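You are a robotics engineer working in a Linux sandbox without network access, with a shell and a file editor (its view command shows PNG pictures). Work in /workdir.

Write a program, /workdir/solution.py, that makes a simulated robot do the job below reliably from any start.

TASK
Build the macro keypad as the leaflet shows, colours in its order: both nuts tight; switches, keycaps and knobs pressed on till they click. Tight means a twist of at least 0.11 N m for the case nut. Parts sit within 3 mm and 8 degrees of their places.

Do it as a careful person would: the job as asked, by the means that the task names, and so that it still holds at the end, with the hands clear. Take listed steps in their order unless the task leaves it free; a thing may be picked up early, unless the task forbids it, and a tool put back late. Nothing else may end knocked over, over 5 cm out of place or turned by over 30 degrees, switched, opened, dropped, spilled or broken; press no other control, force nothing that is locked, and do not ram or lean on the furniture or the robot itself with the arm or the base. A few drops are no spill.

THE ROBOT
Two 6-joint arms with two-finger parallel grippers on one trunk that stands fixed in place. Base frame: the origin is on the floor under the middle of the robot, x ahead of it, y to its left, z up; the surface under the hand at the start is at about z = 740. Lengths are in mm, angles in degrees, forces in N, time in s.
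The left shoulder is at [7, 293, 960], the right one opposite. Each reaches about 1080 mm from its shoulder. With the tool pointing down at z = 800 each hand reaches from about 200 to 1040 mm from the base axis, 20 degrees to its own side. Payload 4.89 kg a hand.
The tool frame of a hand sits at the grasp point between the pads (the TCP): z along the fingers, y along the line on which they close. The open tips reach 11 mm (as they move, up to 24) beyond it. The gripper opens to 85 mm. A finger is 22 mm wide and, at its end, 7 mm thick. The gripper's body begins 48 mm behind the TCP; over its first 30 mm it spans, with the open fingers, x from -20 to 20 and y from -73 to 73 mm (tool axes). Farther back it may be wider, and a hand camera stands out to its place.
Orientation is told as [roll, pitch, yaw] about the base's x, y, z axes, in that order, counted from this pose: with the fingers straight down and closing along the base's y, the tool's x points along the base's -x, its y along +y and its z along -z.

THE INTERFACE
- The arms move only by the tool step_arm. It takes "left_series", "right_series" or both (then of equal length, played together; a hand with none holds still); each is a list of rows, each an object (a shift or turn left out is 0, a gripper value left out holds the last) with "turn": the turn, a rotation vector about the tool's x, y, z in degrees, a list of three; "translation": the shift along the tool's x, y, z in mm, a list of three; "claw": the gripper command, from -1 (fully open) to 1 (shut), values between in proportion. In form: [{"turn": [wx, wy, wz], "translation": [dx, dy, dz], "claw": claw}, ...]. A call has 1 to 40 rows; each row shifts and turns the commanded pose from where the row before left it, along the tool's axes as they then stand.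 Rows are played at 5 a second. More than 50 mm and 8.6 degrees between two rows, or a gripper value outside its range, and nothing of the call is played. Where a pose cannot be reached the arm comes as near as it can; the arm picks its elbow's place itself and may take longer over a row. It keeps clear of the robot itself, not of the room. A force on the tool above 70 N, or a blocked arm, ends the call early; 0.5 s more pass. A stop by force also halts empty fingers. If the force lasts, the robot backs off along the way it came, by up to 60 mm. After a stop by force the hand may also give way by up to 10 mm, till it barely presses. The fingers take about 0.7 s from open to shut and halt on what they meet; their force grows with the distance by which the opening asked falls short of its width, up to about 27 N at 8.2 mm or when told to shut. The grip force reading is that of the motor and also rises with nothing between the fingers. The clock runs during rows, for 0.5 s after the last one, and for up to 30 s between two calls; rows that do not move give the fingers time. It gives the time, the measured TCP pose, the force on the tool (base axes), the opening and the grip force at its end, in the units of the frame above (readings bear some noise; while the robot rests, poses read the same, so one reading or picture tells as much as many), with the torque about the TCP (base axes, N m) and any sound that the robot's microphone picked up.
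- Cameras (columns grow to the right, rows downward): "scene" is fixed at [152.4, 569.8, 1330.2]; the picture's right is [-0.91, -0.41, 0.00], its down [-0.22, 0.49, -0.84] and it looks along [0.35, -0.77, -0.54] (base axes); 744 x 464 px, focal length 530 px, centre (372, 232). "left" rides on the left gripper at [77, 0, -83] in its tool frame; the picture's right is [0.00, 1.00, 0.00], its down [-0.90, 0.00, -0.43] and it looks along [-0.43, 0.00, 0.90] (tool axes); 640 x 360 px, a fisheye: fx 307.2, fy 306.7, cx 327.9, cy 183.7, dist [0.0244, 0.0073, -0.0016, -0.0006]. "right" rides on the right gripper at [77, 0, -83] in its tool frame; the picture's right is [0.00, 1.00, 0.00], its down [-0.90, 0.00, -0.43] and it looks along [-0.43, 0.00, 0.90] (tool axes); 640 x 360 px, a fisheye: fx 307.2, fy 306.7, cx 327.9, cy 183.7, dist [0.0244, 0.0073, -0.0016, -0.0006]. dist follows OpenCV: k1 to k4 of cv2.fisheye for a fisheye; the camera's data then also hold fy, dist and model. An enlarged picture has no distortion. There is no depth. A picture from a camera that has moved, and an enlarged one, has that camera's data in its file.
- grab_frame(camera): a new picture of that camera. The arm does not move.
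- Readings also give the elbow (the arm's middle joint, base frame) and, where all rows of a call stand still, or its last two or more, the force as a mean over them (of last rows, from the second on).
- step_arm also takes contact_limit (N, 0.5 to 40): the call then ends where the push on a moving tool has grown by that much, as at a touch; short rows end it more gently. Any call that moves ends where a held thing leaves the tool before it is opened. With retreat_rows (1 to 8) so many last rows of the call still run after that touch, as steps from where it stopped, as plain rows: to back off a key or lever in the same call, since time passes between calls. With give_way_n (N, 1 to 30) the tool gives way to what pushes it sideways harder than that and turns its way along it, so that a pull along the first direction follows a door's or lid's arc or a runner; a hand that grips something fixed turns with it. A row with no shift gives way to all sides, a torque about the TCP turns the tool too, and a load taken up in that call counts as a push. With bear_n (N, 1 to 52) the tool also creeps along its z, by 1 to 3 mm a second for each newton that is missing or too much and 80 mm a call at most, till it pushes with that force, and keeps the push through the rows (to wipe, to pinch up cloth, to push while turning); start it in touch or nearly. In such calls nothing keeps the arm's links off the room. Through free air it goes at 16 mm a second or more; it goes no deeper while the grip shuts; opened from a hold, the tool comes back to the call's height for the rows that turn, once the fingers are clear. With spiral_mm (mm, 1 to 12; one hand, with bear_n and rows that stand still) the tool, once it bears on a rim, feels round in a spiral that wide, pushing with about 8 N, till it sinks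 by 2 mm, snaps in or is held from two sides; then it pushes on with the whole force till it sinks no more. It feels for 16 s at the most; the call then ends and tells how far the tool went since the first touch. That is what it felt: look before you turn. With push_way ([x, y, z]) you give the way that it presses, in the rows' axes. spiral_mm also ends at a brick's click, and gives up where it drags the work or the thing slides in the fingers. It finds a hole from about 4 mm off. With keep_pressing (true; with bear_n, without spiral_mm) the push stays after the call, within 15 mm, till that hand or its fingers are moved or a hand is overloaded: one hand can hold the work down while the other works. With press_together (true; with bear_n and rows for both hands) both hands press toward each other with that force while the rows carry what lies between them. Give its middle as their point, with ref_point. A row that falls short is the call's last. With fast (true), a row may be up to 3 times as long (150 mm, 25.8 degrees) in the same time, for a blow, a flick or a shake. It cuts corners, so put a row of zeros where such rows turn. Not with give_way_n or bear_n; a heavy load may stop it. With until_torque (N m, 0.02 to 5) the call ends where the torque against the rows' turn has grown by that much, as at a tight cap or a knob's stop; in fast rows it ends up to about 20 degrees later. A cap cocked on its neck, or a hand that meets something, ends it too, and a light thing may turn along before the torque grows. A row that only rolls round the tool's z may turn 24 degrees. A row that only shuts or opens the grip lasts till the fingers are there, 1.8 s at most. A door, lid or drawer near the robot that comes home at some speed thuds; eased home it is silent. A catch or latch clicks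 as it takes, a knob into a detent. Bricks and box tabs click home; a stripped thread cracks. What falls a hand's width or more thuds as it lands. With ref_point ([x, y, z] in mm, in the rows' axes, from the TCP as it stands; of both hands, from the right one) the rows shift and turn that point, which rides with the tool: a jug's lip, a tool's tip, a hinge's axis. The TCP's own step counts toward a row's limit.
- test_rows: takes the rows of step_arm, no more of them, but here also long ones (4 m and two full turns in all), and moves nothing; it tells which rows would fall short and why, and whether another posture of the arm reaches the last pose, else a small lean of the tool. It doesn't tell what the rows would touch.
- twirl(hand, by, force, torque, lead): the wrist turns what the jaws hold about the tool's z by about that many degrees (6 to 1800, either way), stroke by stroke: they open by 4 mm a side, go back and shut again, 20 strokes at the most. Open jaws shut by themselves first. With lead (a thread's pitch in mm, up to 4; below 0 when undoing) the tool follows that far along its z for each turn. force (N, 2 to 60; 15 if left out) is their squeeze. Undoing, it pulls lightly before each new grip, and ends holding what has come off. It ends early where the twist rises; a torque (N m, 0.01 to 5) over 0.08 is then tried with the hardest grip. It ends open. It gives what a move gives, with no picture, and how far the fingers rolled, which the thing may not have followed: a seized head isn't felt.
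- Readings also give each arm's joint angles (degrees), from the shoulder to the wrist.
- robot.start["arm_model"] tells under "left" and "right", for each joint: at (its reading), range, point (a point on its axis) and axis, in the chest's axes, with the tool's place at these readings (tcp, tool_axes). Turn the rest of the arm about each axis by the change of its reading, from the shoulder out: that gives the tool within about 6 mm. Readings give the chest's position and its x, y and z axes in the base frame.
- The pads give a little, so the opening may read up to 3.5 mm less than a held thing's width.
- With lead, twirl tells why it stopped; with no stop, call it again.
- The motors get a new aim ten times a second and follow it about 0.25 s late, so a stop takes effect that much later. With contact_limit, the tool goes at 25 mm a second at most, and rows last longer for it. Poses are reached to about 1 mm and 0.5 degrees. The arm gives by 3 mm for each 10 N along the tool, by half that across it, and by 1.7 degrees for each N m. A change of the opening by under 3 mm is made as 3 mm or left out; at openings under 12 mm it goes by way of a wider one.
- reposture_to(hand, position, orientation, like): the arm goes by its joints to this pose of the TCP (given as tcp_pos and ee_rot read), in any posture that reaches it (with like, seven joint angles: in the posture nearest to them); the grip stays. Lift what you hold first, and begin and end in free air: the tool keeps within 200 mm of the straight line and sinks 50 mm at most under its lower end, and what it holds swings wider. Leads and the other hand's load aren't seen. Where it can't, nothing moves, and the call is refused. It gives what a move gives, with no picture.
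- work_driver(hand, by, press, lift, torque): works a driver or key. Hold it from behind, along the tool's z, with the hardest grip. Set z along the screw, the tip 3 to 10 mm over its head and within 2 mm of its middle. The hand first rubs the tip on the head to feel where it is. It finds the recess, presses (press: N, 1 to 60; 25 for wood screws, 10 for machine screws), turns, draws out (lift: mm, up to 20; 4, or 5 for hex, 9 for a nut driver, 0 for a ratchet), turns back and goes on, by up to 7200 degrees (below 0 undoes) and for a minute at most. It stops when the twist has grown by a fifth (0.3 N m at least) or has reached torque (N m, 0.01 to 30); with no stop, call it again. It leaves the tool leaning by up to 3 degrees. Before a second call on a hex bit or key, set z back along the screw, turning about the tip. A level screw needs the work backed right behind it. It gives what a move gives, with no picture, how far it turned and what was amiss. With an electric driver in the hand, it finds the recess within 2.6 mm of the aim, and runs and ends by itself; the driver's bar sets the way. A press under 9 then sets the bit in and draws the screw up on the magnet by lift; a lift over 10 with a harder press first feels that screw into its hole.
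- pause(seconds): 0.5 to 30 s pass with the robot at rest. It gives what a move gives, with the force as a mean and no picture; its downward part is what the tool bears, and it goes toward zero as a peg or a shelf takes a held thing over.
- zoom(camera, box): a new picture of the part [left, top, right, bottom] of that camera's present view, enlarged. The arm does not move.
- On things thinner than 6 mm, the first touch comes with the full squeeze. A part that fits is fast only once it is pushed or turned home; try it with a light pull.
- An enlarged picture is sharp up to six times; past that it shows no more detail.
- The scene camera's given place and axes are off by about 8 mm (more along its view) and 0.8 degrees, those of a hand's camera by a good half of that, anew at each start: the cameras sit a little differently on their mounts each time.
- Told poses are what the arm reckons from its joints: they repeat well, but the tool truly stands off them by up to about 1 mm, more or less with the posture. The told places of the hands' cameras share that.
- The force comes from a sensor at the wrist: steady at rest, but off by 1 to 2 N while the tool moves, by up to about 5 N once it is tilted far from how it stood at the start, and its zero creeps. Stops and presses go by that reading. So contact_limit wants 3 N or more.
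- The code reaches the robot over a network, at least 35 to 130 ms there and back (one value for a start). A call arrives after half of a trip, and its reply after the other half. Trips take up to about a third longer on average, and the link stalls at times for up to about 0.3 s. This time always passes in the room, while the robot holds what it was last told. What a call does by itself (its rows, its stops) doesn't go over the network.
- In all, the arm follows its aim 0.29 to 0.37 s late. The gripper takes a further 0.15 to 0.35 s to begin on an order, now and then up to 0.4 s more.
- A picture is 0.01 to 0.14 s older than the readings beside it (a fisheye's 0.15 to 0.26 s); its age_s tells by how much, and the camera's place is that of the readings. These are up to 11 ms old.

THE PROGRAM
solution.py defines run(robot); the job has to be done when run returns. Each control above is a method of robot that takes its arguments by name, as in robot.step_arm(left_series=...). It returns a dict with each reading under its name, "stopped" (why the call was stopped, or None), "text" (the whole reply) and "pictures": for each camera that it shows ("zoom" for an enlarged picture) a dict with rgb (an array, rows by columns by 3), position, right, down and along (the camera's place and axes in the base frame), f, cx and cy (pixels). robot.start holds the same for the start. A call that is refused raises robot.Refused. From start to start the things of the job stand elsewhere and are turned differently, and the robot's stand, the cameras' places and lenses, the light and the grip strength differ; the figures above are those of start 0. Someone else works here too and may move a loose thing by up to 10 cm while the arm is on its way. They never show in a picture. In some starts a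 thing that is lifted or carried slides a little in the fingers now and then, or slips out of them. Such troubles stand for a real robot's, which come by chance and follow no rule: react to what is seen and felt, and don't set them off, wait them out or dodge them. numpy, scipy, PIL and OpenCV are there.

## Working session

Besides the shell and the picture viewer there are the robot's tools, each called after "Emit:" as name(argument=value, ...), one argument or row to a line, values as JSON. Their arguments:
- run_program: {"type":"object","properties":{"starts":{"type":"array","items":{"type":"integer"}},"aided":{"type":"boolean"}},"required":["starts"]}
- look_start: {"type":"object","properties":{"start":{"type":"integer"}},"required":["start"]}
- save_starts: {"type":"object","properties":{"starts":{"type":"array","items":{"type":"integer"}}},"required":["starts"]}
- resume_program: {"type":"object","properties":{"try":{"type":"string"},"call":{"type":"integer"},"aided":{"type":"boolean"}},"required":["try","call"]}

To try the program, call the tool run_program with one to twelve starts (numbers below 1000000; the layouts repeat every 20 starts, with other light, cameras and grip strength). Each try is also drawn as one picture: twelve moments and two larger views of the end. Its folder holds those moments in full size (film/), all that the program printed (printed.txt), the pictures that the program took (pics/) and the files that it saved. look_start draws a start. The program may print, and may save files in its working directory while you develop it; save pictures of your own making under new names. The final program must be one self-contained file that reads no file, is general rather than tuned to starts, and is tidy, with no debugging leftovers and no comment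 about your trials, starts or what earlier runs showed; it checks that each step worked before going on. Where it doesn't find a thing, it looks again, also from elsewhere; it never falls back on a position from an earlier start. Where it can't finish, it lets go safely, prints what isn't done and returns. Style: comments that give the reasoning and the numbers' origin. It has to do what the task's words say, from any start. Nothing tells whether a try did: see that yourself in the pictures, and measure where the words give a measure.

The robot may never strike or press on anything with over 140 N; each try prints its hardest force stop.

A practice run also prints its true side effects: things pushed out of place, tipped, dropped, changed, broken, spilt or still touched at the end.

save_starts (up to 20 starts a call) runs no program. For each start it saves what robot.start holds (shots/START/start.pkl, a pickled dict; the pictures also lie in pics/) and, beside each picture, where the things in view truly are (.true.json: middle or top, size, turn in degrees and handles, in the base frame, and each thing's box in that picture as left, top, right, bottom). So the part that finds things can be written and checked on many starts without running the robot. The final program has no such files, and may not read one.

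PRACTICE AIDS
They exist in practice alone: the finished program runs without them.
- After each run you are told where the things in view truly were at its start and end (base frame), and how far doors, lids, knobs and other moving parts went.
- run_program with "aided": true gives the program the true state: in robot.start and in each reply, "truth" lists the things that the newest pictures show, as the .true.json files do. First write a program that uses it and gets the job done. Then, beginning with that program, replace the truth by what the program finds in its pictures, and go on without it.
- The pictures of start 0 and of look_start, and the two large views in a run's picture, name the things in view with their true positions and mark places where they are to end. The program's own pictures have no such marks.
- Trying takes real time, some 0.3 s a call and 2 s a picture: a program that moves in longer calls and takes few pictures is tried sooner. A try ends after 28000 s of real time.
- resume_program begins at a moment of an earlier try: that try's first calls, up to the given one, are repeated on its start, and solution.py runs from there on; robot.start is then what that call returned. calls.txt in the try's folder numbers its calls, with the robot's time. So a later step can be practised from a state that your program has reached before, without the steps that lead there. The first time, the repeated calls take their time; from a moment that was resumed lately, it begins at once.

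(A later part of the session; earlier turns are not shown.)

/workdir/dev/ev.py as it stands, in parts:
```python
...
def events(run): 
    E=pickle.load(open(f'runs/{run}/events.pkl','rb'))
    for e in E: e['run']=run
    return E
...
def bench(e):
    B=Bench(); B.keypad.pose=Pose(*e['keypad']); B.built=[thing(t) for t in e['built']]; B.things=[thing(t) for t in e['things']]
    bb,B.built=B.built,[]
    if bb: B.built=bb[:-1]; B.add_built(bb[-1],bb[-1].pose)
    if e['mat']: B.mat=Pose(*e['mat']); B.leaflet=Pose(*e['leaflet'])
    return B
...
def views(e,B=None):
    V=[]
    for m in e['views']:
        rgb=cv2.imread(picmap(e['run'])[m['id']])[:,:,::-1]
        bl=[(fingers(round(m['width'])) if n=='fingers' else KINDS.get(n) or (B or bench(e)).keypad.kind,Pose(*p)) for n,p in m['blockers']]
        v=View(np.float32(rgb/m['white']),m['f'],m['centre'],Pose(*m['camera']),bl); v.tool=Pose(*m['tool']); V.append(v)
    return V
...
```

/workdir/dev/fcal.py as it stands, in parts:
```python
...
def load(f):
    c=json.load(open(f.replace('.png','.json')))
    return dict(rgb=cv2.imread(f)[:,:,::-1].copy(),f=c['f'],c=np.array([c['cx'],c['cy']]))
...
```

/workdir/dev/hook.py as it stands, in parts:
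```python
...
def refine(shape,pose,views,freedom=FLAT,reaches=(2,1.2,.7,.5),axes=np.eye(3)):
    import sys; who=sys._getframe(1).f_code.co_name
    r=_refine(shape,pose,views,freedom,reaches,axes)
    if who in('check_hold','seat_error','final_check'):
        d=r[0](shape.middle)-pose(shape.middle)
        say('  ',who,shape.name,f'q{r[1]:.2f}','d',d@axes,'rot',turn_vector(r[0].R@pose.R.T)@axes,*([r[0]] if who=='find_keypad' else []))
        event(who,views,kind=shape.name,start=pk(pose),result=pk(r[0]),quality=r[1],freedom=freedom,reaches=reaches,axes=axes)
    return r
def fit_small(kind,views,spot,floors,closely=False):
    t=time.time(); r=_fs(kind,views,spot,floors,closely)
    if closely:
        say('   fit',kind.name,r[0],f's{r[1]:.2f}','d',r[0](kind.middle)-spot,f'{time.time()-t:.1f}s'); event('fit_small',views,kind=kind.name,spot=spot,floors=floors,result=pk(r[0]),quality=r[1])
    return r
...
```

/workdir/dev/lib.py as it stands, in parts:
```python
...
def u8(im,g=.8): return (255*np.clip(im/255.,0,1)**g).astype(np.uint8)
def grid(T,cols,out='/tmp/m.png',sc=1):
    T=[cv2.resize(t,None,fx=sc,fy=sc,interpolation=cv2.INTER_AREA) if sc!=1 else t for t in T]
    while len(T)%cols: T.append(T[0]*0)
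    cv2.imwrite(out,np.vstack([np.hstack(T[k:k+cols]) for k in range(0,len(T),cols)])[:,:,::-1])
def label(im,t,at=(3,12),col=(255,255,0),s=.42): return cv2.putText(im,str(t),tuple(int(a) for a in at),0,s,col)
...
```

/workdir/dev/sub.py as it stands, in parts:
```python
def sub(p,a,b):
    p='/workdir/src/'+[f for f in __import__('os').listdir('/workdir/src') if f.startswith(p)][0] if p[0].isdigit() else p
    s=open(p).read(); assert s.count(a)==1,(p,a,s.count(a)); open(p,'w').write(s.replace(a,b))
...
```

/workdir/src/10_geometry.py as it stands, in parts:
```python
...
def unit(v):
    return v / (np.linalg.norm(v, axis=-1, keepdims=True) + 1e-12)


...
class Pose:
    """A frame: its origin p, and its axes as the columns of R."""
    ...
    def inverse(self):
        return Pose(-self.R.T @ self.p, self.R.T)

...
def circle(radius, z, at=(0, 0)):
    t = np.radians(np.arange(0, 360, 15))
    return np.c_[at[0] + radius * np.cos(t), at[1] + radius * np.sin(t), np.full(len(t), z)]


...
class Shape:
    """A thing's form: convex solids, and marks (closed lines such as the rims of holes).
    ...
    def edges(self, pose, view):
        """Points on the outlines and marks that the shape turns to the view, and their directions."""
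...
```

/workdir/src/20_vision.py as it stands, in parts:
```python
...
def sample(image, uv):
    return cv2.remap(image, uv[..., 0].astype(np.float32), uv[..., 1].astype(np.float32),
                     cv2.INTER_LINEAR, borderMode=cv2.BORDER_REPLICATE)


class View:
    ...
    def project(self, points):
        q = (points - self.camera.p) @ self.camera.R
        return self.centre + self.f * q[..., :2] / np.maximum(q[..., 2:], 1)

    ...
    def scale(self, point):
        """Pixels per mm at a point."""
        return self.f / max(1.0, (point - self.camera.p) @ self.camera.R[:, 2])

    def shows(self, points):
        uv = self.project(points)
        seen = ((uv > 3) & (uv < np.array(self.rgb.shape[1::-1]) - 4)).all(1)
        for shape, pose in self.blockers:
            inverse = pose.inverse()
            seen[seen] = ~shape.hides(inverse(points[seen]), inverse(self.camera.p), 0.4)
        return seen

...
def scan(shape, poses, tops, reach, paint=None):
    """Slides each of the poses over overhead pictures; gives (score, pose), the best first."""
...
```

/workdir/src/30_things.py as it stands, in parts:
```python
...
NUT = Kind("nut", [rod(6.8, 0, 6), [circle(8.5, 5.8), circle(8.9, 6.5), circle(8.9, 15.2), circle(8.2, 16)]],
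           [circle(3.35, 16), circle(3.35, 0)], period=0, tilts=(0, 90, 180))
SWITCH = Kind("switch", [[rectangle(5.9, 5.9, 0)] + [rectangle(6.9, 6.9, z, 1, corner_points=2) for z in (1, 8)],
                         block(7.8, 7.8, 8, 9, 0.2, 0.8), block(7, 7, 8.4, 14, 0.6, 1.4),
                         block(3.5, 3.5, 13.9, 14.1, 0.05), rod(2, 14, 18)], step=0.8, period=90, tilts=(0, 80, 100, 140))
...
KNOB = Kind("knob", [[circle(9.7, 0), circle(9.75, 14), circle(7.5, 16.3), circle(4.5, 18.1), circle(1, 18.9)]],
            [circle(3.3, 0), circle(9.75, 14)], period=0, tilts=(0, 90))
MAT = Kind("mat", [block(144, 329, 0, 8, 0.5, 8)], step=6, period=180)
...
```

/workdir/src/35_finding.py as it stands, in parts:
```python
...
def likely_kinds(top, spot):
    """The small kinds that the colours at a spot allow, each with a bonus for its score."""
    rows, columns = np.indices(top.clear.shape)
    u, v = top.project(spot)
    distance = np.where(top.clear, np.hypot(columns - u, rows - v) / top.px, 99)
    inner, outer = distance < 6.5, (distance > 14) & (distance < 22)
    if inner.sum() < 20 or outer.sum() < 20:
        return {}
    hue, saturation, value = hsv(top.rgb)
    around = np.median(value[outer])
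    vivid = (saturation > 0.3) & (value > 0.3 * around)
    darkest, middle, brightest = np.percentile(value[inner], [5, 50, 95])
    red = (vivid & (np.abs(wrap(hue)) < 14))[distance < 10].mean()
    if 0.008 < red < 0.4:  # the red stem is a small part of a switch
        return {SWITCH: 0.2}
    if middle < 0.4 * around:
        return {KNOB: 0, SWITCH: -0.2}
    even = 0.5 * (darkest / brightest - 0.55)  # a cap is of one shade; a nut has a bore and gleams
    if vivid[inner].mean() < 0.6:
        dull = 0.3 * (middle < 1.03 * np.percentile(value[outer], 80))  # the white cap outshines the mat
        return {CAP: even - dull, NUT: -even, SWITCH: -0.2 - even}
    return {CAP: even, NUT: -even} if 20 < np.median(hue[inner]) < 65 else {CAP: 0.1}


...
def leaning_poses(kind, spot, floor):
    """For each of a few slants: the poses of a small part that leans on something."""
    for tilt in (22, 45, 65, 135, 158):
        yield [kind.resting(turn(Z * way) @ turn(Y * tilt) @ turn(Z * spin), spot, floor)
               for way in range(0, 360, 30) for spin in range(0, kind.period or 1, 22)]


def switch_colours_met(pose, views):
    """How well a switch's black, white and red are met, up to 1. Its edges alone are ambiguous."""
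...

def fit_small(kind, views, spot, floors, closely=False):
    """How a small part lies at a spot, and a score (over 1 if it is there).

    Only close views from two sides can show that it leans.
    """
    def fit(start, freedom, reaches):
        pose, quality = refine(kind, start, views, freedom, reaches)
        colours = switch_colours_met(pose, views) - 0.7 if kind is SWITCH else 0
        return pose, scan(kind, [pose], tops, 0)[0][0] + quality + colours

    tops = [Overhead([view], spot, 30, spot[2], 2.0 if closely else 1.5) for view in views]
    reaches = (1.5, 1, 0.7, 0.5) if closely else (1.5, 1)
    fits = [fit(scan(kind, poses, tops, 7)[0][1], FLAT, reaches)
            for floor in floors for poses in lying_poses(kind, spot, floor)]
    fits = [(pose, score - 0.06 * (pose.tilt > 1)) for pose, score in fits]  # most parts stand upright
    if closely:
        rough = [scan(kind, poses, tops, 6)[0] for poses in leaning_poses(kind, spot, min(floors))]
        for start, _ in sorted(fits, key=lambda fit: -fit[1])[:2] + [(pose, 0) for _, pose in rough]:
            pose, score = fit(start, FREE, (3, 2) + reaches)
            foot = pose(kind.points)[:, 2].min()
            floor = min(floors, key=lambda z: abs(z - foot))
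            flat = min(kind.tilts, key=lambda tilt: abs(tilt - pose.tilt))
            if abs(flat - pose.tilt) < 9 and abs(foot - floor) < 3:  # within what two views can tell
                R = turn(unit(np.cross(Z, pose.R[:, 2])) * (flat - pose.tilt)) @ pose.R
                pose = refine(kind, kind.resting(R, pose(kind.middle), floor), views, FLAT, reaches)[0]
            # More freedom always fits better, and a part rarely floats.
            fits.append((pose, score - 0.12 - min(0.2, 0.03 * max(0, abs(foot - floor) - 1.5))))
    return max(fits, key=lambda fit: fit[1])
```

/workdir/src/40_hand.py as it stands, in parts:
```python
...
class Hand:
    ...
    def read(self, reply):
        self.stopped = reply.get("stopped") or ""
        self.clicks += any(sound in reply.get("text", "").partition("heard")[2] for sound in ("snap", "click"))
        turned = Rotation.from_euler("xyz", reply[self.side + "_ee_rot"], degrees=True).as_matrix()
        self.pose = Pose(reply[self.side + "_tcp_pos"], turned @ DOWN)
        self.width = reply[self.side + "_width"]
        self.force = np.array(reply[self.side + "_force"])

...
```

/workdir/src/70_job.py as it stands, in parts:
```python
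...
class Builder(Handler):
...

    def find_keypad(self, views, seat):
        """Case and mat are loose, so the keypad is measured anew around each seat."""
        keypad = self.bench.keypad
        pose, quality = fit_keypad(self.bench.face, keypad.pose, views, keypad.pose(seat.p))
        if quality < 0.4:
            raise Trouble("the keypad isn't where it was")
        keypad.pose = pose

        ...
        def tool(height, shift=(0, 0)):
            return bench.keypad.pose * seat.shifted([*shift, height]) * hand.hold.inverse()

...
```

View /tmp/m.png

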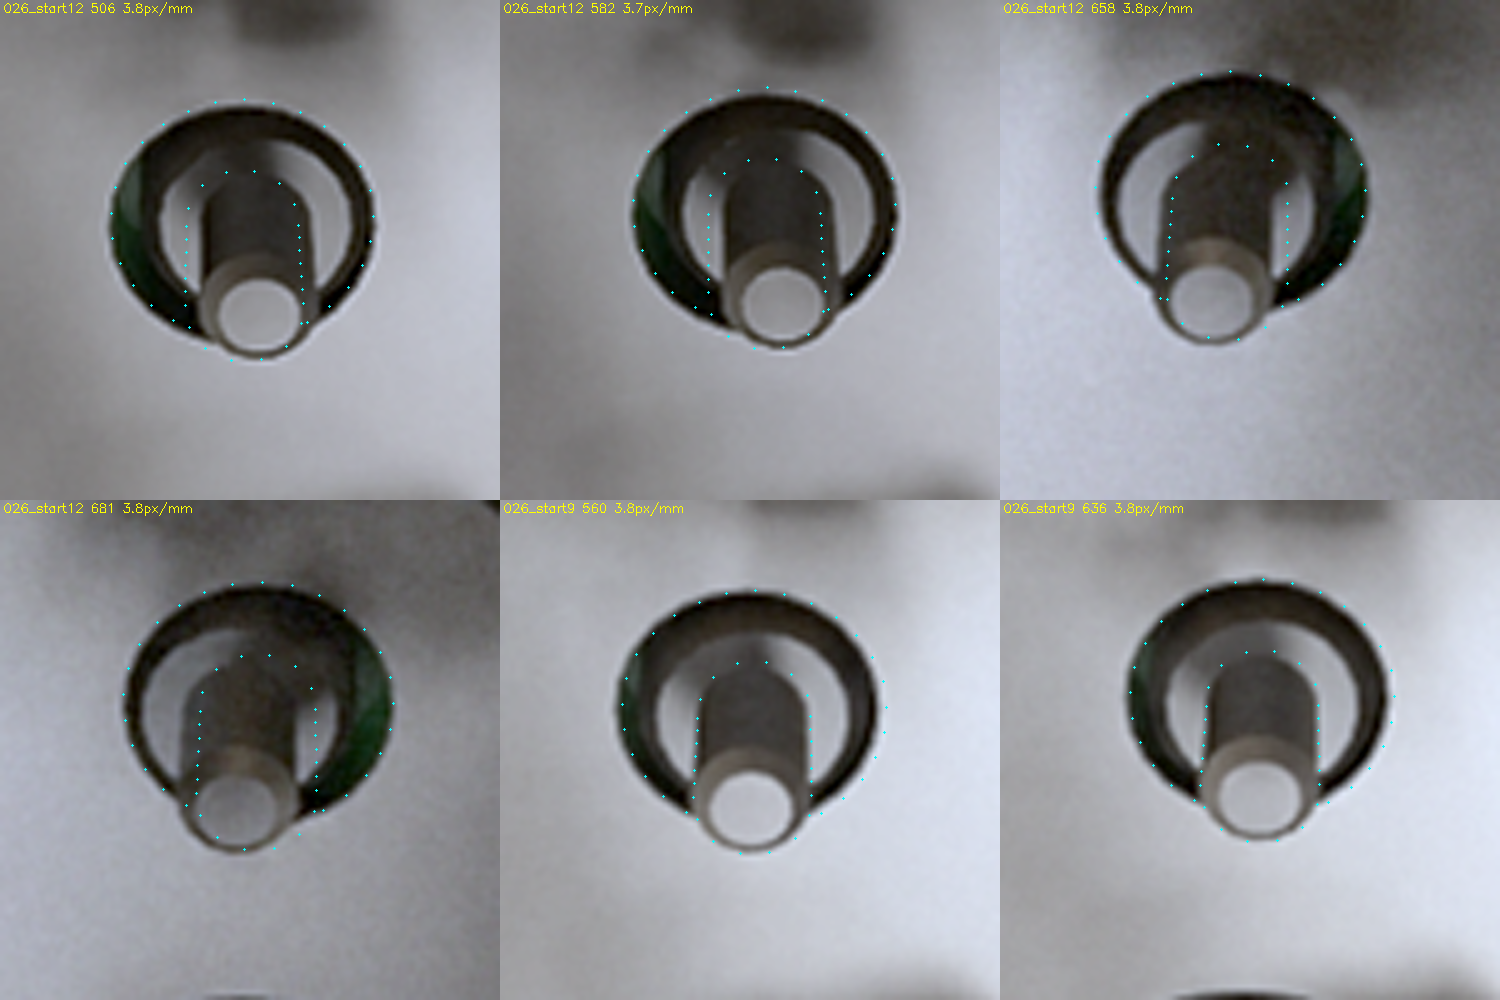

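```bash
cd /workdir; export OMP_NUM_THREADS=1; python - <<'E'
import json,glob
for f in glob.glob('shots/5/pics/*.true.json')[:1]:
    d=json.load(open(f)); print(d.keys()); 
    for t in d['things'][:4]: print(t)
E
grep -n "survey\|TROUBLE\|TAKE switch" runs/026_start9/log.txt | sed -n 7,16p | cut -c1-220; cat src/10_geometry.py | sed -n 60,190p
cat > /tmp/a.py <<'E'
exec(open('/workdir/dev/ev.py').read())
T=[]
for run in ('026_start12','026_start9','026_start7','026_start1'):
  for e in events(run):
    if e['tag']=='find_keypad' and len(e['built']) in (4,5) and any(b[0]=='nut' for b in e['views'][0]['blockers']) and 3.3<views(e)[0].scale(e['near'])<4.2:
        v=views(e)[0]; B=bench(e); pose=Pose(*e['result'])
        loc=pose.inverse()(e['near']); 
        u=v.project(pose(np.r_[loc[:2],30])).round().astype(int)
        k=5; h=36
        im=cv2.resize(u8(v.rgb,.7)[u[1]-h:u[1]+h,u[0]-h:u[0]+h],None,fx=k,fy=k,interpolation=cv2.INTER_CUBIC)
        P=B.face.edges(pose,v)[0]
        for q in (v.project(P[v.shows(P)])-u+h+.5)*k-.5: cv2.circle(im,tuple(np.round(q).astype(int)),1,(0,255,255),-1)
        T.append(label(im,f"{run} {e['views'][-1]['id']} {v.scale(e['near']):.1f}px/mm"))
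grid(T,4)
E
python /tmp/a.py
```

```text
dict_keys(['time_s', 'things'])
{'name': 'brass weight', 'centre': [764.0, 277.0, 753.0], 'size': [56.0, 30.0, 10.0], 'yaw': -154.0, 'tilt': 0, 'foot_top_z': [748.0, 758.0], 'box': [294, 225, 315, 236]}
{'name': 'battery pack', 'centre': [760.0, 393.0, 750.0], 'size': [46.0, 32.0, 10.0], 'yaw': 91.0, 'tilt': 15, 'foot_top_z': [740.0, 761.0], 'box': [245, 216, 273, 226]}
{'name': 'circuit board', 'centre': [735.0, 164.0, 768.0], 'size': [240.0, 44.0, 21.0], 'yaw': -83.0, 'tilt': 2, 'foot_top_z': [756.0, 781.0], 'box': [276, 231, 406, 268]}
{'name': 'switch plate', 'centre': [780.0, 81.0, 752.0], 'size': [240.0, 44.0, 8.0], 'yaw': -86.0, 'tilt': 0, 'foot_top_z': [748.0, 756.0], 'box': [334, 236, 463, 279]}
25:   210 c118 survey [ 658.1 -145.7  748.2] y0.4 t0.0 {'boa': 1, 'pla': 1, 'bat': 1, 'wei': 1, 'nut': 2, 'kno': 2, 'red': 1, 'blu': 1, 'yel': 1, 'whi': 1, 'swi': 6, 'ora': 1, 'gre': 1}
44:   309 c170 survey [ 658.2 -146.8  748.2] y0.0 t0.0 {'boa': 1, 'pla': 1, 'bat': 1, 'nut': 2, 'kno': 2, 'red': 1, 'whi': 1, 'blu': 1, 'yel': 1, 'swi': 4, 'gre': 1, 'ora': 1}
98:   798 c270 TAKE switch
110:   826 c287 TAKE switch
122:   860 c306 TAKE switch
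134:   887 c323 TAKE switch
146:   915 c340 TAKE switch
147:   915 c340 TROUBLE no switch is to be seen
148:   931 c359 survey [ 657.4 -145.6  748.2] y0.1 t0.0 {'kno': 2, 'red': 1, 'blu': 1, 'whi': 1, 'ora': 1, 'swi': 2, 'yel': 1, 'gre': 1}
149:   931 c359 TAKE switch
        return Pose(-self.R.T @ self.p, self.R.T)

    def shifted(self, by):
        return Pose(self.p + by, self.R)

    def back(self, by):
        """Drawn back along its own z."""
        return self.shifted(-by * self.R[:, 2])

    def turned(self, rotation, about):
        return Pose(about + rotation @ (self.p - about), rotation @ self.R)

    @property
    def tilt(self):
        return angle(self.R[:, 2], Z)

    @property
    def yaw(self):
        return float(np.degrees(np.arctan2(self.R[1, 0] - self.R[0, 1], self.R[0, 0] + self.R[1, 1])))


def rectangle(a, b, z, radius=0.05, at=(0, 0), corner_points=4):
    """Level outline with half sizes a and b and rounded corners."""
    quarter = np.repeat(np.arange(4), corner_points)
    t = np.radians(90 * quarter + np.tile(np.linspace(0, 90, corner_points), 4))
    x = (a - radius) * np.array([1, -1, -1, 1])[quarter] + radius * np.cos(t)
    y = (b - radius) * np.array([1, 1, -1, -1])[quarter] + radius * np.sin(t)
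    return np.c_[at[0] + x, at[1] + y, np.full(len(t), z)]


def circle(radius, z, at=(0, 0)):
    t = np.radians(np.arange(0, 360, 15))
    return np.c_[at[0] + radius * np.cos(t), at[1] + radius * np.sin(t), np.full(len(t), z)]


def block(a, b, bottom, top, bevel, radius=None, at=(0, 0)):
    radius = radius or bevel
    inner = max(radius - bevel, 0.05)
    return [rectangle(a - bevel, b - bevel, bottom, inner, at), rectangle(a, b, bottom + bevel, radius, at),
            rectangle(a, b, top - bevel, radius, at), rectangle(a - bevel, b - bevel, top, inner, at)]


def rod(radius, bottom, top, at=(0, 0), bevel=0.0):
    return [circle(radius, bottom, at), circle(radius, top - bevel, at), circle(radius - bevel, top, at)]


def along(loop, step):
    """Evenly spaced points on a closed line, and the line's direction at each."""
    legs = np.roll(loop, -1, 0) - loop
    lengths = np.linalg.norm(legs, axis=1)
    ends = np.r_[0, np.cumsum(lengths)]
    count = max(8, int(ends[-1] / step))
    at = (np.arange(count) + 0.5) * ends[-1] / count
    k = np.searchsorted(ends, at) - 1
    return loop[k] + legs[k] * ((at - ends[k]) / lengths[k])[:, None], unit(legs[k])


class Shape:
    """A thing's form: convex solids, and marks (closed lines such as the rims of holes).

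    The solids give the outlines. They also block fingers and sight, unless `walls` are given
    for that, as for a hollow thing.
    """

    def __init__(self, solids, marks=(), step=1.0, walls=None):
        self.step = step  # spacing of the points that are compared with a picture
        self.marks = list(marks)
        self.mark_points = [along(loop, step) for loop in marks]
        self.solids = [np.vstack(solid) for solid in solids]
        self.walls = [np.vstack(wall) for wall in walls or solids]
        self.faces = [np.unique(ConvexHull(wall).equations.round(3), axis=0) for wall in self.walls]
        self.points = np.vstack(self.solids)
        self.middle = (self.points.min(0) + self.points.max(0)) / 2
        self.radius = np.linalg.norm(self.points - self.middle, axis=1).max()

    def cloud(self):
        """Points all over the surface: 3 mm apart on a small wall, 7 mm on a large one."""
        points = []
        for wall in self.walls:
            spacing = 3 if np.ptp(wall, axis=0).max() < 45 else 7
            lines = np.vstack([np.linspace(a, b, 2 + int(np.linalg.norm(b - a) / spacing))
                               for face in wall[ConvexHull(wall).simplices] for a, b in zip(face, np.roll(face, 1, 0))])
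            lines = np.vstack([wall, lines])
            points.append(lines[np.unique(np.round(lines / spacing), axis=0, return_index=True)[1]])
        return np.vstack(points)

    def distance(self, pose, points, limit):
        """From the nearest of the points to the surface, up to a limit; negative inside."""
        points = pose.inverse()(points[np.linalg.norm(points - pose(self.middle), axis=1) < self.radius + abs(limit)])
        for wall, f in zip(self.walls, self.faces) if len(points) else ():
            near = points[((points > wall.min(0) - limit) & (points < wall.max(0) + limit)).all(1)]
            limit = (near @ f[:, :3].T + f[:, 3]).max(1).min(initial=limit)
        return limit

    def hides(self, points, eye, grow=-0.15):
        """Which points can't be seen from the eye. Shrunk a little, it doesn't hide its own skin."""
        rays = unit(eye - points)
        hidden = np.zeros(len(points), bool)
        for wall, f in zip(self.walls, self.faces):
            middle = wall.mean(0)
            near = (np.linalg.norm(np.cross(middle - points, rays), axis=1)
                    < np.linalg.norm(wall - middle, axis=1).max() + 2) & ~hidden
            height = points[near] @ f[:, :3].T + f[:, 3] - grow
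            slope = rays[near] @ f[:, :3].T
            cross = -height / np.where(np.abs(slope) < 1e-9, 1e-9, slope)
            enter = np.maximum(np.where(slope < 0, cross, 0).max(1), 0)
            hidden[near] = np.where(slope >= 0, cross, 1e9).min(1) - enter > 0.4
        return hidden

    def edges(self, pose, view):
        """Points on the outlines and marks that the shape turns to the view, and their directions."""
        lines = list(self.mark_points)
        for solid in self.solids:
            outline = cv2.convexHull(view.project(pose(solid)).astype(np.float32), returnPoints=False)
            lines.append(along(solid[outline[:, 0]], self.step))
        points, directions = (np.vstack(column) for column in zip(*lines))
        seen = ~self.hides(points, pose.inverse()(view.camera.p))
        return pose(points[seen]), directions[seen] @ pose.R.T

    def resting(self, R, middle, floor):
        """The pose with these axes, its middle over the given point and its foot on the floor."""
        p = np.r_[middle[:2], 0] - R @ self.middle
        p[2] = floor - (self.points @ R[2]).min()
        return Pose(p, R)
```

View /tmp/m.png

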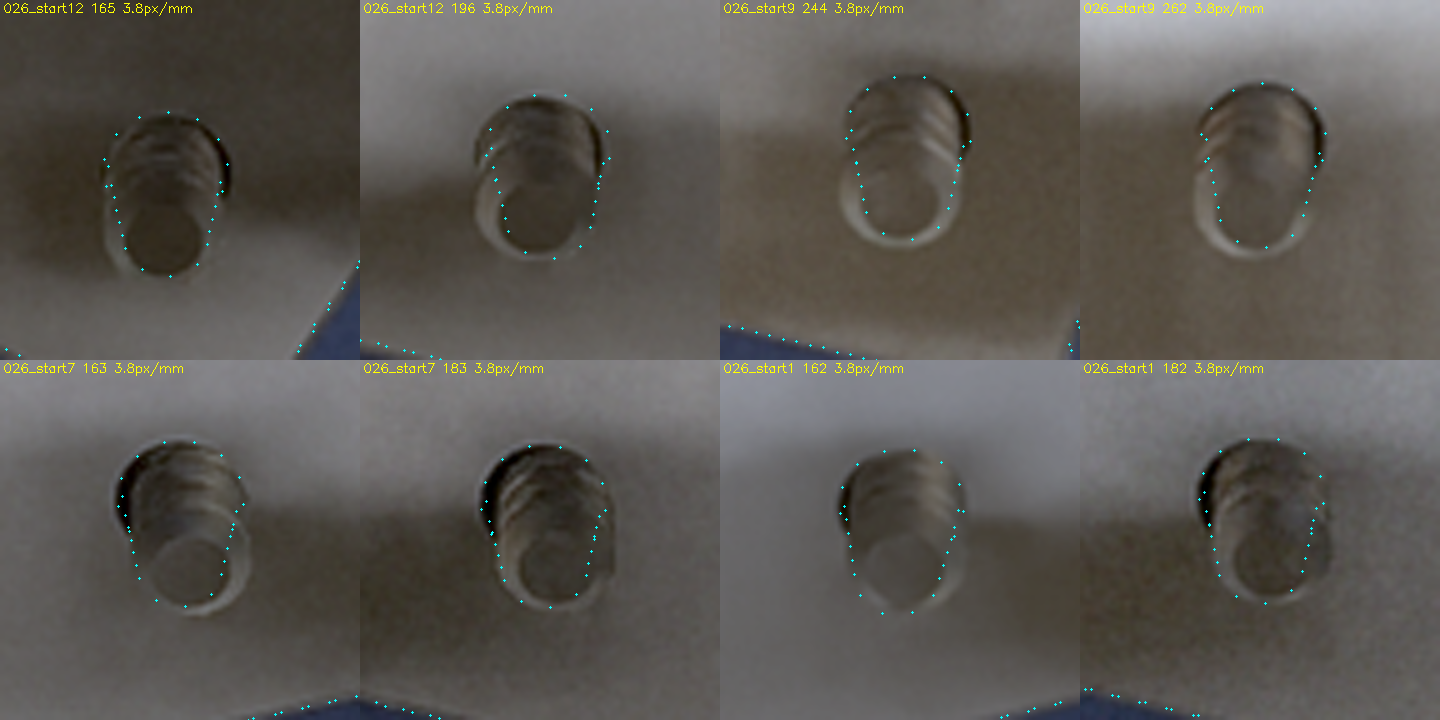

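View /workdir/runs/026_start9/map0118.jpg

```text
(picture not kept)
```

```bash
cd /workdir; export OMP_NUM_THREADS=1 OPENBLAS_NUM_THREADS=1; cat dev/sub.py
python - <<'E'
exec(open('dev/sub.py').read())
sub('30','''            [circle(3.3, 0), circle(9.75, 14)], period=0, tilts=(0, 90))''','''            [circle(3.7, 0), circle(9.7, 0), circle(9.75, 14)], period=0, tilts=(0, 90, 180))''')
E
cat > /tmp/a.py <<'E'
exec(open('/workdir/dev/ev.py').read())
T=[]
for f in sorted(glob.glob('runs/02[356]_start*/events.pkl')):
  run=f.split('/')[1]
  for e in events(run):
    if e['tag']=='fit_small' and e['kind']=='knob':
        V=views(e); pose,s=fit_small(KNOB,V,e['spot'],e['floors'],True)
        # the other end
        old=Pose(*e['result'])
        print(run,e['views'][-1]['id'],'old',old,round(e['quality'],2),'new',pose,round(s,2))
E
python /tmp/a.py
```

```text
def sub(p,a,b):
    p='/workdir/src/'+[f for f in __import__('os').listdir('/workdir/src') if f.startswith(p)][0] if p[0].isdigit() else p
    s=open(p).read(); assert s.count(a)==1,(p,a,s.count(a)); open(p,'w').write(s.replace(a,b))
def between(p,a,b,new):
    p='/workdir/src/'+[f for f in __import__('os').listdir('/workdir/src') if f.startswith(p)][0] if p[0].isdigit() else p
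    s=open(p).read(); assert s.count(a)==1,(p,a,s.count(a)); i=s.index(a); j=s.index(b,i+1) if b else len(s); open(p,'w').write(s[:i]+new+s[j:])
023_start4 511 old [685.7  58.  748.2] y0.2 t0.0 1.63 new [685.7  57.9 748.2] y-0.9 t0.0 1.63
023_start4 550 old [ 873.7 -230.4  740.2] y1.0 t0.0 1.59 new [ 873.8 -230.3  740.2] y0.6 t0.0 1.56
023_start4 627 old [679.2   8.7 748.2] y5.1 t0.0 1.56 new [679.3   8.7 748.2] y4.0 t0.0 1.56
023_start9 467 old [ 901.9 -427.3  740.2] y6.5 t0.0 1.59 new [ 901.9 -427.3  740.2] y2.4 t0.0 1.6
023_start9 506 old [ 883.4 -346.   747.1] y179.4 t50.7 1.5 new [ 883.4 -346.   747.6] y-179.5 t54.3 1.47
023_start9 519 old [ 729.9 -115.5  748.2] y-3.7 t0.0 1.48 new [ 729.1 -115.6  767.1] y3.6 t180.0 1.44
023_start9 556 old [ 593.9 -190.8  751.4] y56.4 t0.7 1.51 new [ 593.6 -190.7  767.1] y0.0 t180.0 1.48
025_start0 445 old [ 728.3 -287.5  748.2] y4.9 t0.0 1.64 new [ 728.4 -287.6  748.2] y2.7 t0.0 1.67
025_start0 468 old [ 707.1 -388.9  748.2] y-1.9 t0.0 1.52 new [ 707.2 -388.8  748.2] y0.1 t0.0 1.56
025_start13 511 old [ 697.8 -125.1  748.2] y-0.9 t0.0 1.6 new [ 698.  -125.1  748.2] y-0.3 t0.0 1.69
025_start13 546 old [ 728.2 -312.3  748.2] y-4.1 t0.0 1.62 new [ 728.3 -312.2  748.2] y-6.5 t0.0 1.65
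025_start18 453 old [ 900.2 -254.2  748.2] y-7.8 t0.0 1.64 new [ 900.3 -254.3  748.2] y-6.6 t0.0 1.66
025_start18 476 old [ 844.9 -419.1  748.2] y3.8 t0.0 1.56 new [ 845.1 -419.1  748.2] y1.2 t0.0 1.61
025_start18 553 old [ 644.3 -170.3  748.2] y34.2 t0.0 1.61 new [ 644.4 -170.3  748.2] y4.7 t0.0 1.65
025_start2 430 old [ 746.1 -396.4  748.2] y0.7 t0.0 1.67 new [ 746.1 -396.4  748.2] y3.4 t0.0 1.68
025_start2 453 old [ 765. -256.  750.] y3.8 t90.0 1.41 new [ 765.1 -256.1  749.9] y4.1 t90.0 1.39
025_start2 466 old [ 680.7 -157.8  758. ] y-0.5 t90.0 1.49 new [ 680.7 -157.9  757.9] y0.1 t90.0 1.48
025_start2 479 old [ 639.6 -158.9  748.2] y0.6 t0.0 1.66 new [ 639.6 -158.9  748.2] y-1.9 t0.0 1.65
025_start5 454 old [ 742.2 -144.8  748.2] y4.1 t0.0 1.67 new [ 742.2 -144.8  748.2] y6.0 t0.0 1.7
025_start5 477 old [ 790.1 -262.9  748.2] y5.7 t0.0 1.67 new [ 790.2 -262.9  748.2] y2.4 t0.0 1.61
026_start1 453 old [ 629.2 -108.4  748.2] y-1.8 t0.0 1.72 new [ 629.2 -108.4  748.2] y-2.6 t0.0 1.68
026_start1 476 old [ 837.1 -255.5  740.2] y2.6 t0.0 1.5 new [ 837.1 -255.5  740.2] y0.4 t0.0 1.49
026_start12 500 old [ 833.7 -147.   748.2] y-3.0 t0.0 1.58 new [ 833.7 -147.1  748.2] y-3.6 t0.0 1.57
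026_start12 576 old [ 799.7 -344.9  748.2] y0.7 t0.0 1.6 new [ 799.7 -344.9  748.2] y0.4 t0.0 1.58
026_start12 652 old [778.1 -46.4 748.2] y0.4 t0.0 1.54 new [778.  -46.4 748.2] y1.0 t0.0 1.52
026_start12 675 old [644.5 -77.9 748.2] y0.7 t0.0 1.66 new [644.5 -77.9 748.2] y0.6 t0.0 1.62
026_start7 429 old [ 809.8 -105.4  748.2] y1.8 t0.0 1.69 new [ 809.8 -105.4  748.2] y2.0 t0.0 1.69
026_start7 452 old [ 838.9 -239.5  748.2] y6.9 t0.0 1.73 new [ 838.9 -239.5  748.2] y6.3 t0.0 1.69
026_start9 541 old [ 883.5 -345.6  747.8] y-174.9 t54.6 1.51 new [ 883.5 -345.6  747.6] y-178.5 t54.3 1.46
026_start9 554 old [ 730.3 -115.3  748.2] y-6.9 t0.0 1.53 new [ 730.3 -115.2  748.2] y-4.3 t0.0 1.5
026_start9 630 old [ 902.1 -427.6  740.2] y1.2 t0.0 1.63 new [ 902.1 -427.6  740.2] y1.3 t0.0 1.62
026_start9 653 old [ 593.  -190.2  752.1] y1.7 t0.6 1.48 new [ 592.9 -190.2  767.1] y178.2 t180.0 1.49
026_start9 729 old [ 594.4 -220.3  748.2] y-5.2 t0.0 1.48 new [ 594.4 -220.3  748.2] y-6.2 t0.0 1.5
026_start9 823 old [ 593.9 -220.   748.2] y-4.5 t0.0 1.46 new [ 593.  -220.2  767.1] y90.0 t180.0 1.46
026_start9 917 old [ 593.7 -220.6  748.2] y-0.3 t0.0 1.56 new [ 593.6 -220.7  748.2] y0.8 t0.0 1.52
```

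```bash
cd /workdir; export OMP_NUM_THREADS=1 OPENBLAS_NUM_THREADS=1; cat > /tmp/a.py <<'E'
exec(open('/workdir/dev/ev.py').read())
T=[]
def bore(pose,v,z):
    b=lambda radii:sample(v.rgb,v.project(pose(np.vstack([circle(r,z) for r in radii])))[:,None]).mean(2)[:,0]
    ring=b((5.5,7)); hole=b((1.5,2.7))
    return np.log((np.percentile(ring,20)+1)/(np.percentile(hole,30)+1)),np.median(ring)
for f in sorted(glob.glob('runs/02[356]_start*/events.pkl')):
  run=f.split('/')[1]
  for e in events(run):
    if e['tag']=='fit_small' and e['kind']=='knob':
        V=views(e); old=Pose(*e['result'])
        out=[]
        for v in V:
            c=unit(old.inverse()(v.camera.p))[2]
            out.append(f'cos{c:.2f} '+' '.join(f'{bore(old,v,z)[0]:.2f}' for z in ((14,16,18.9) if c>0 else (0,2,4)))+f' lum{bore(old,v,16)[1]:.0f}')
        print(run[2:],e['views'][-1]['id'],f't{old.tilt:.0f}',' | '.join(out))
E
python /tmp/a.py
```

```text
3_start4 511 t0 cos0.99 -1.28 -1.33 -1.10 lum6 | cos0.90 -0.31 0.04 0.13 lum5
3_start4 550 t0 cos0.91 -1.14 -0.88 -0.59 lum7 | cos0.90 -0.34 -0.22 -0.04 lum8
3_start4 627 t0 cos0.99 -1.15 -1.06 -0.83 lum7 | cos0.90 0.30 0.45 0.20 lum6
3_start9 467 t0 cos0.99 -0.84 -0.80 -0.68 lum5 | cos0.90 -0.19 -0.07 0.07 lum8
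3_start9 506 t51 cos0.72 1.74 1.41 -0.15 lum9 | cos0.93 1.54 1.49 1.06 lum5
3_start9 519 t0 cos0.99 2.07 1.80 2.35 lum36 | cos0.90 1.21 1.12 1.16 lum4
3_start9 556 t1 cos1.00 2.35 2.70 2.43 lum40 | cos0.90 0.90 0.63 0.31 lum3
5_start0 445 t0 cos0.99 -0.53 -0.55 -0.38 lum4 | cos0.90 -0.33 -0.12 0.09 lum5
5_start0 468 t0 cos0.99 -0.92 -0.72 -0.66 lum4 | cos0.90 -0.59 -0.11 0.24 lum3
5_start13 511 t0 cos0.99 -0.82 -0.51 -0.42 lum6 | cos0.90 -0.35 -0.28 0.08 lum5
5_start13 546 t0 cos0.99 -0.81 -0.63 -0.42 lum5 | cos0.89 -0.44 -0.47 0.01 lum4
5_start18 453 t0 cos0.99 -1.01 -0.99 -0.86 lum7 | cos0.89 -0.09 -0.03 0.25 lum5
5_start18 476 t0 cos0.99 -0.90 -0.87 -0.71 lum5 | cos0.89 -0.38 -0.07 0.09 lum6
5_start18 553 t0 cos0.99 -1.40 -1.42 -1.35 lum8 | cos0.89 0.68 0.65 0.41 lum5
5_start2 430 t0 cos0.99 -1.29 -0.99 -1.33 lum5 | cos0.91 -0.38 -0.37 -0.07 lum4
5_start2 453 t90 cos-0.09 2.72 -1.45 -1.28 lum11 | cos-0.38 0.84 -0.19 -0.31 lum6
5_start2 466 t90 cos-0.11 2.40 -1.33 -1.06 lum14 | cos-0.38 2.06 -0.81 -1.18 lum5
5_start2 479 t0 cos1.00 -1.12 -1.07 -0.94 lum8 | cos0.92 -1.10 -0.49 -0.03 lum7
5_start5 454 t0 cos0.99 -0.84 -0.71 -0.58 lum5 | cos0.90 -0.26 0.05 0.05 lum5
5_start5 477 t0 cos0.99 -1.02 -0.91 -0.72 lum5 | cos0.90 -0.41 -0.25 0.00 lum5
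6_start1 453 t0 cos0.99 -1.57 -1.51 -1.47 lum6 | cos0.90 -0.89 -0.42 0.10 lum4
6_start1 476 t0 cos0.99 -1.10 -1.15 -0.98 lum5 | cos0.90 -0.29 -0.23 -0.01 lum4
6_start12 500 t0 cos1.00 -0.77 -0.81 -0.62 lum5 | cos0.90 -0.40 -0.14 0.06 lum3
6_start12 576 t0 cos1.00 -1.12 -1.02 -0.96 lum4 | cos0.90 -0.64 -0.33 0.17 lum4
6_start12 652 t0 cos0.91 -1.62 -1.48 -0.70 lum6 | cos0.90 0.25 0.18 -0.12 lum4
6_start12 675 t0 cos0.99 -1.81 -1.61 -1.89 lum5 | cos0.90 0.07 0.36 0.29 lum2
6_start7 429 t0 cos1.00 -1.39 -1.27 -1.27 lum5 | cos0.91 0.17 0.38 0.67 lum4
6_start7 452 t0 cos1.00 -1.08 -1.07 -0.86 lum4 | cos0.91 -0.46 -0.58 0.01 lum4
6_start9 541 t55 cos0.68 2.09 0.81 0.05 lum10 | cos0.90 1.36 1.52 0.44 lum5
6_start9 554 t0 cos0.99 2.25 2.30 2.41 lum36 | cos0.90 1.12 1.32 1.03 lum4
6_start9 630 t0 cos0.99 -0.69 -0.64 -0.53 lum6 | cos0.90 -0.23 -0.12 0.05 lum8
6_start9 653 t1 cos0.99 2.40 2.38 2.40 lum49 | cos0.90 0.96 0.86 0.37 lum3
6_start9 729 t0 cos0.99 0.81 2.26 2.50 lum56 | cos0.90 0.89 1.16 0.98 lum3
6_start9 823 t0 cos0.99 0.93 2.38 2.50 lum48 | cos0.90 1.09 0.93 0.68 lum3
6_start9 917 t0 cos0.99 0.98 2.06 2.50 lum53 | cos0.90 0.79 0.77 0.40 lum3
```

```bash
cd /workdir; export OMP_NUM_THREADS=1 OPENBLAS_NUM_THREADS=1; python - <<'E'
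exec(open('dev/sub.py').read())
sub('35','''def fit_small(kind, views''','''def knob_end_missed(pose, views):
    """How far the views speak against the end that a knob turns to them, up to 1.

    Black as it is, its bore is 3 to 10 times darker than the face around it, while the dome gleams.
    """
    doubts = []
    for view in views:
        dome = unit(pose.inverse()(view.camera.p))[2]
        rings = (pose(np.vstack([circle(r, 16 * (dome > 0)) for r in radii])) for radii in ((5.5, 7), (1.5, 2.7)))
        face, bore = (np.percentile(sample(view.rgb, view.project(ring)[:, None]).mean(2), 25) + 1 for ring in rings)
        doubts.append(dome ** 3 * np.clip(np.log(face / bore / 1.8), -1, 1))
    return max(0, np.mean(doubts))


def fit_small(kind, views''')
sub('35','''        colours = switch_colours_met(pose, views) - 0.7 if kind is SWITCH else 0
        return pose, scan(kind, [pose], tops, 0)[0][0] + quality + colours
''','''        if kind is SWITCH:
            quality += switch_colours_met(pose, views) - 0.7
        elif kind is KNOB:
            quality -= 0.5 * knob_end_missed(pose, views)
        return pose, scan(kind, [pose], tops, 0)[0][0] + quality
''')
sub('35','''    if middle < 0.4 * around:
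        return {KNOB: 0, SWITCH: -0.2}
''','''    if middle < 0.4 * around:
        return {KNOB: 0, SWITCH: -0.2}
    if middle < 0.8 * around and darkest < 0.25 * around and vivid[inner].mean() < 0.3:  # a knob's flat end shines
        return {KNOB: -0.1, NUT: 0, SWITCH: -0.2}
''')
sub('35','''    for tilt in (22, 45, 65, 135, 158):''','''    for tilt in (22, 45, 65, 120, 140, 160):''')
E
cat > /tmp/a.py <<'E'
exec(open('/workdir/dev/ev.py').read())
T=[]
for f in sorted(glob.glob('runs/02[356]_start*/events.pkl')):
  run=f.split('/')[1]
  for e in events(run):
    if e['tag']=='fit_small' and e['kind']=='knob':
        V=views(e); pose,s=fit_small(KNOB,V,e['spot'],e['floors'],True)
        old=Pose(*e['result'])
        if abs(pose.tilt-old.tilt)>3 or s<1.45 or pose.tilt>5: print(run,e['views'][-1]['id'],'old',old,round(e['quality'],2),'new',pose,round(s,2))
E
python /tmp/a.py; cat /tmp/t6.py
```

```text
023_start9 506 old [ 883.4 -346.   747.1] y179.4 t50.7 1.5 new [ 872.  -347.2  756.1] y13.0 t126.8 1.44
023_start9 519 old [ 729.9 -115.5  748.2] y-3.7 t0.0 1.48 new [ 729.1 -115.6  767.1] y3.6 t180.0 1.44
023_start9 556 old [ 593.9 -190.8  751.4] y56.4 t0.7 1.51 new [ 593.6 -190.7  767.1] y0.0 t180.0 1.48
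025_start2 453 old [ 765. -256.  750.] y3.8 t90.0 1.41 new [ 765.1 -256.1  749.9] y4.1 t90.0 1.39
025_start2 466 old [ 680.7 -157.8  758. ] y-0.5 t90.0 1.49 new [ 680.7 -157.9  757.9] y0.1 t90.0 1.48
026_start9 541 old [ 883.5 -345.6  747.8] y-174.9 t54.6 1.51 new [ 872.1 -347.1  756.1] y16.1 t126.4 1.43
026_start9 554 old [ 730.3 -115.3  748.2] y-6.9 t0.0 1.53 new [ 729.4 -115.5  767.1] y-3.6 t180.0 1.45
026_start9 653 old [ 593.  -190.2  752.1] y1.7 t0.6 1.48 new [ 592.9 -190.2  767.1] y178.2 t180.0 1.49
026_start9 729 old [ 594.4 -220.3  748.2] y-5.2 t0.0 1.48 new [ 593.5 -220.5  767.1] y-179.4 t180.0 1.48
026_start9 823 old [ 593.9 -220.   748.2] y-4.5 t0.0 1.46 new [ 593.  -220.2  767.1] y90.0 t180.0 1.46
026_start9 917 old [ 593.7 -220.6  748.2] y-0.3 t0.0 1.56 new [ 592.8 -220.8  767.1] y2.9 t180.0 1.45
exec(open('/workdir/dev/ev.py').read())
import collections
for run in sys.argv[1:]:
  for e in events(run):
    if e['tag']!='survey': continue
    V=views(e); B=bench(e); t=time.time(); G=[]
    so=B.share_out
    def f(g): G.extend(g); so(g)
    B.share_out=f
    B.read(V,e['middle']); n=20-len(B.built)
    kp=[(k,round(v[0],2)) for g in G for k,v in g.items() if B.over_keypad(v[1].middle)]
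    ch=[v[0] for g in G for v in g.values() if v[1] in B.things]
    print(run[4:],e['views'][-1]['id'],'built',len(B.built),'found',len(B.things),'/',n,[t_.kind.name[:2] for t_ in B.things if t_.kind not in SMALL],'strays',[str(t_) for t_ in B.things if B.over_keypad(t_.middle)],'min',round(min(ch),2),sorted(kp,key=lambda x:-x[1])[:3],round(time.time()-t),flush=True)
```

```bash
cd /workdir; export OMP_NUM_THREADS=1 OPENBLAS_NUM_THREADS=1; cat > /tmp/a.py <<'E'
exec(open('/workdir/dev/ev.py').read())
T=[];D=[]
for f in sorted(glob.glob('runs/02[356]_start*/events.pkl')):
  run=f.split('/')[1]
  for e in events(run):
    if e['tag']=='find_keypad' and len(e['built'])>=18 and any(b[0]=='knob' for b in e['views'][0]['blockers']):
        v=views(e)[0]
        if not 3.3<v.scale(e['near'])<4.2: continue
        pose=Pose(*e['result']); loc=Pose(*e['start']).inverse()(e['near'])*[1,1,0]; D.append((run,e,v,pose*Pose(loc)))
for top,ch,r in ((36,2,2.1),(36,1.5,2.1),(36,1,2.1),(35.5,1.5,2.1),(36.5,2,2.1),(36,1.5,2.0)):
    S=Shape([[circle(3,24),circle(3,top-ch),circle(r,top)]],[circle(r,top)],step=.5)
    R=[refine(S,p,[v],(1,1,0,0,0,0),(1,.7,.5)) for _,_,v,p in D]
    print(top,ch,r,np.mean([q for _,q in R]).round(3),np.mean([(a.p-p.p)@v.tool.R for (a,_),(_,_,v,p) in zip(R,D)],0))
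S=Shape([[circle(3,24),circle(3,34.5),circle(2.1,36)]],[circle(2.1,36)],step=.5)
for run,e,v,p in D:
        a,q=refine(S,p,[v],(1,1,0,0,0,0),(1,.7,.5))
        u=v.project(p([0,0,30])).round().astype(int)
        k=3; h=36
        im=cv2.resize(u8(v.rgb,.7)[u[1]-h:u[1]+h,u[0]-h:u[0]+h],None,fx=k,fy=k,interpolation=cv2.INTER_CUBIC)
        P=S.edges(a,v)[0]
        for x in (v.project(P[v.shows(P)])-u+h+.5)*k-.5: cv2.circle(im,tuple(np.round(x).astype(int)),0,(0,255,255),-1)
        T.append(label(im,f"{run[2:3]}_{run[9:]} {(a.p-p.p)[:2]} q{q:.2f}"))
grid(T,7)
E
python /tmp/a.py
```

```text
36 2 2.1 0.679 [-0.27  0.02  0.  ]
36 1.5 2.1 0.684 [-0.37  0.03  0.  ]
36 1 2.1 0.683 [-0.26  0.03  0.  ]
35.5 1.5 2.1 0.705 [-0.53  0.01  0.  ]
36.5 2 2.1 0.681 [-0.28  0.02  0.  ]
36 1.5 2.0 0.677 [-0.35  0.03  0.  ]
```

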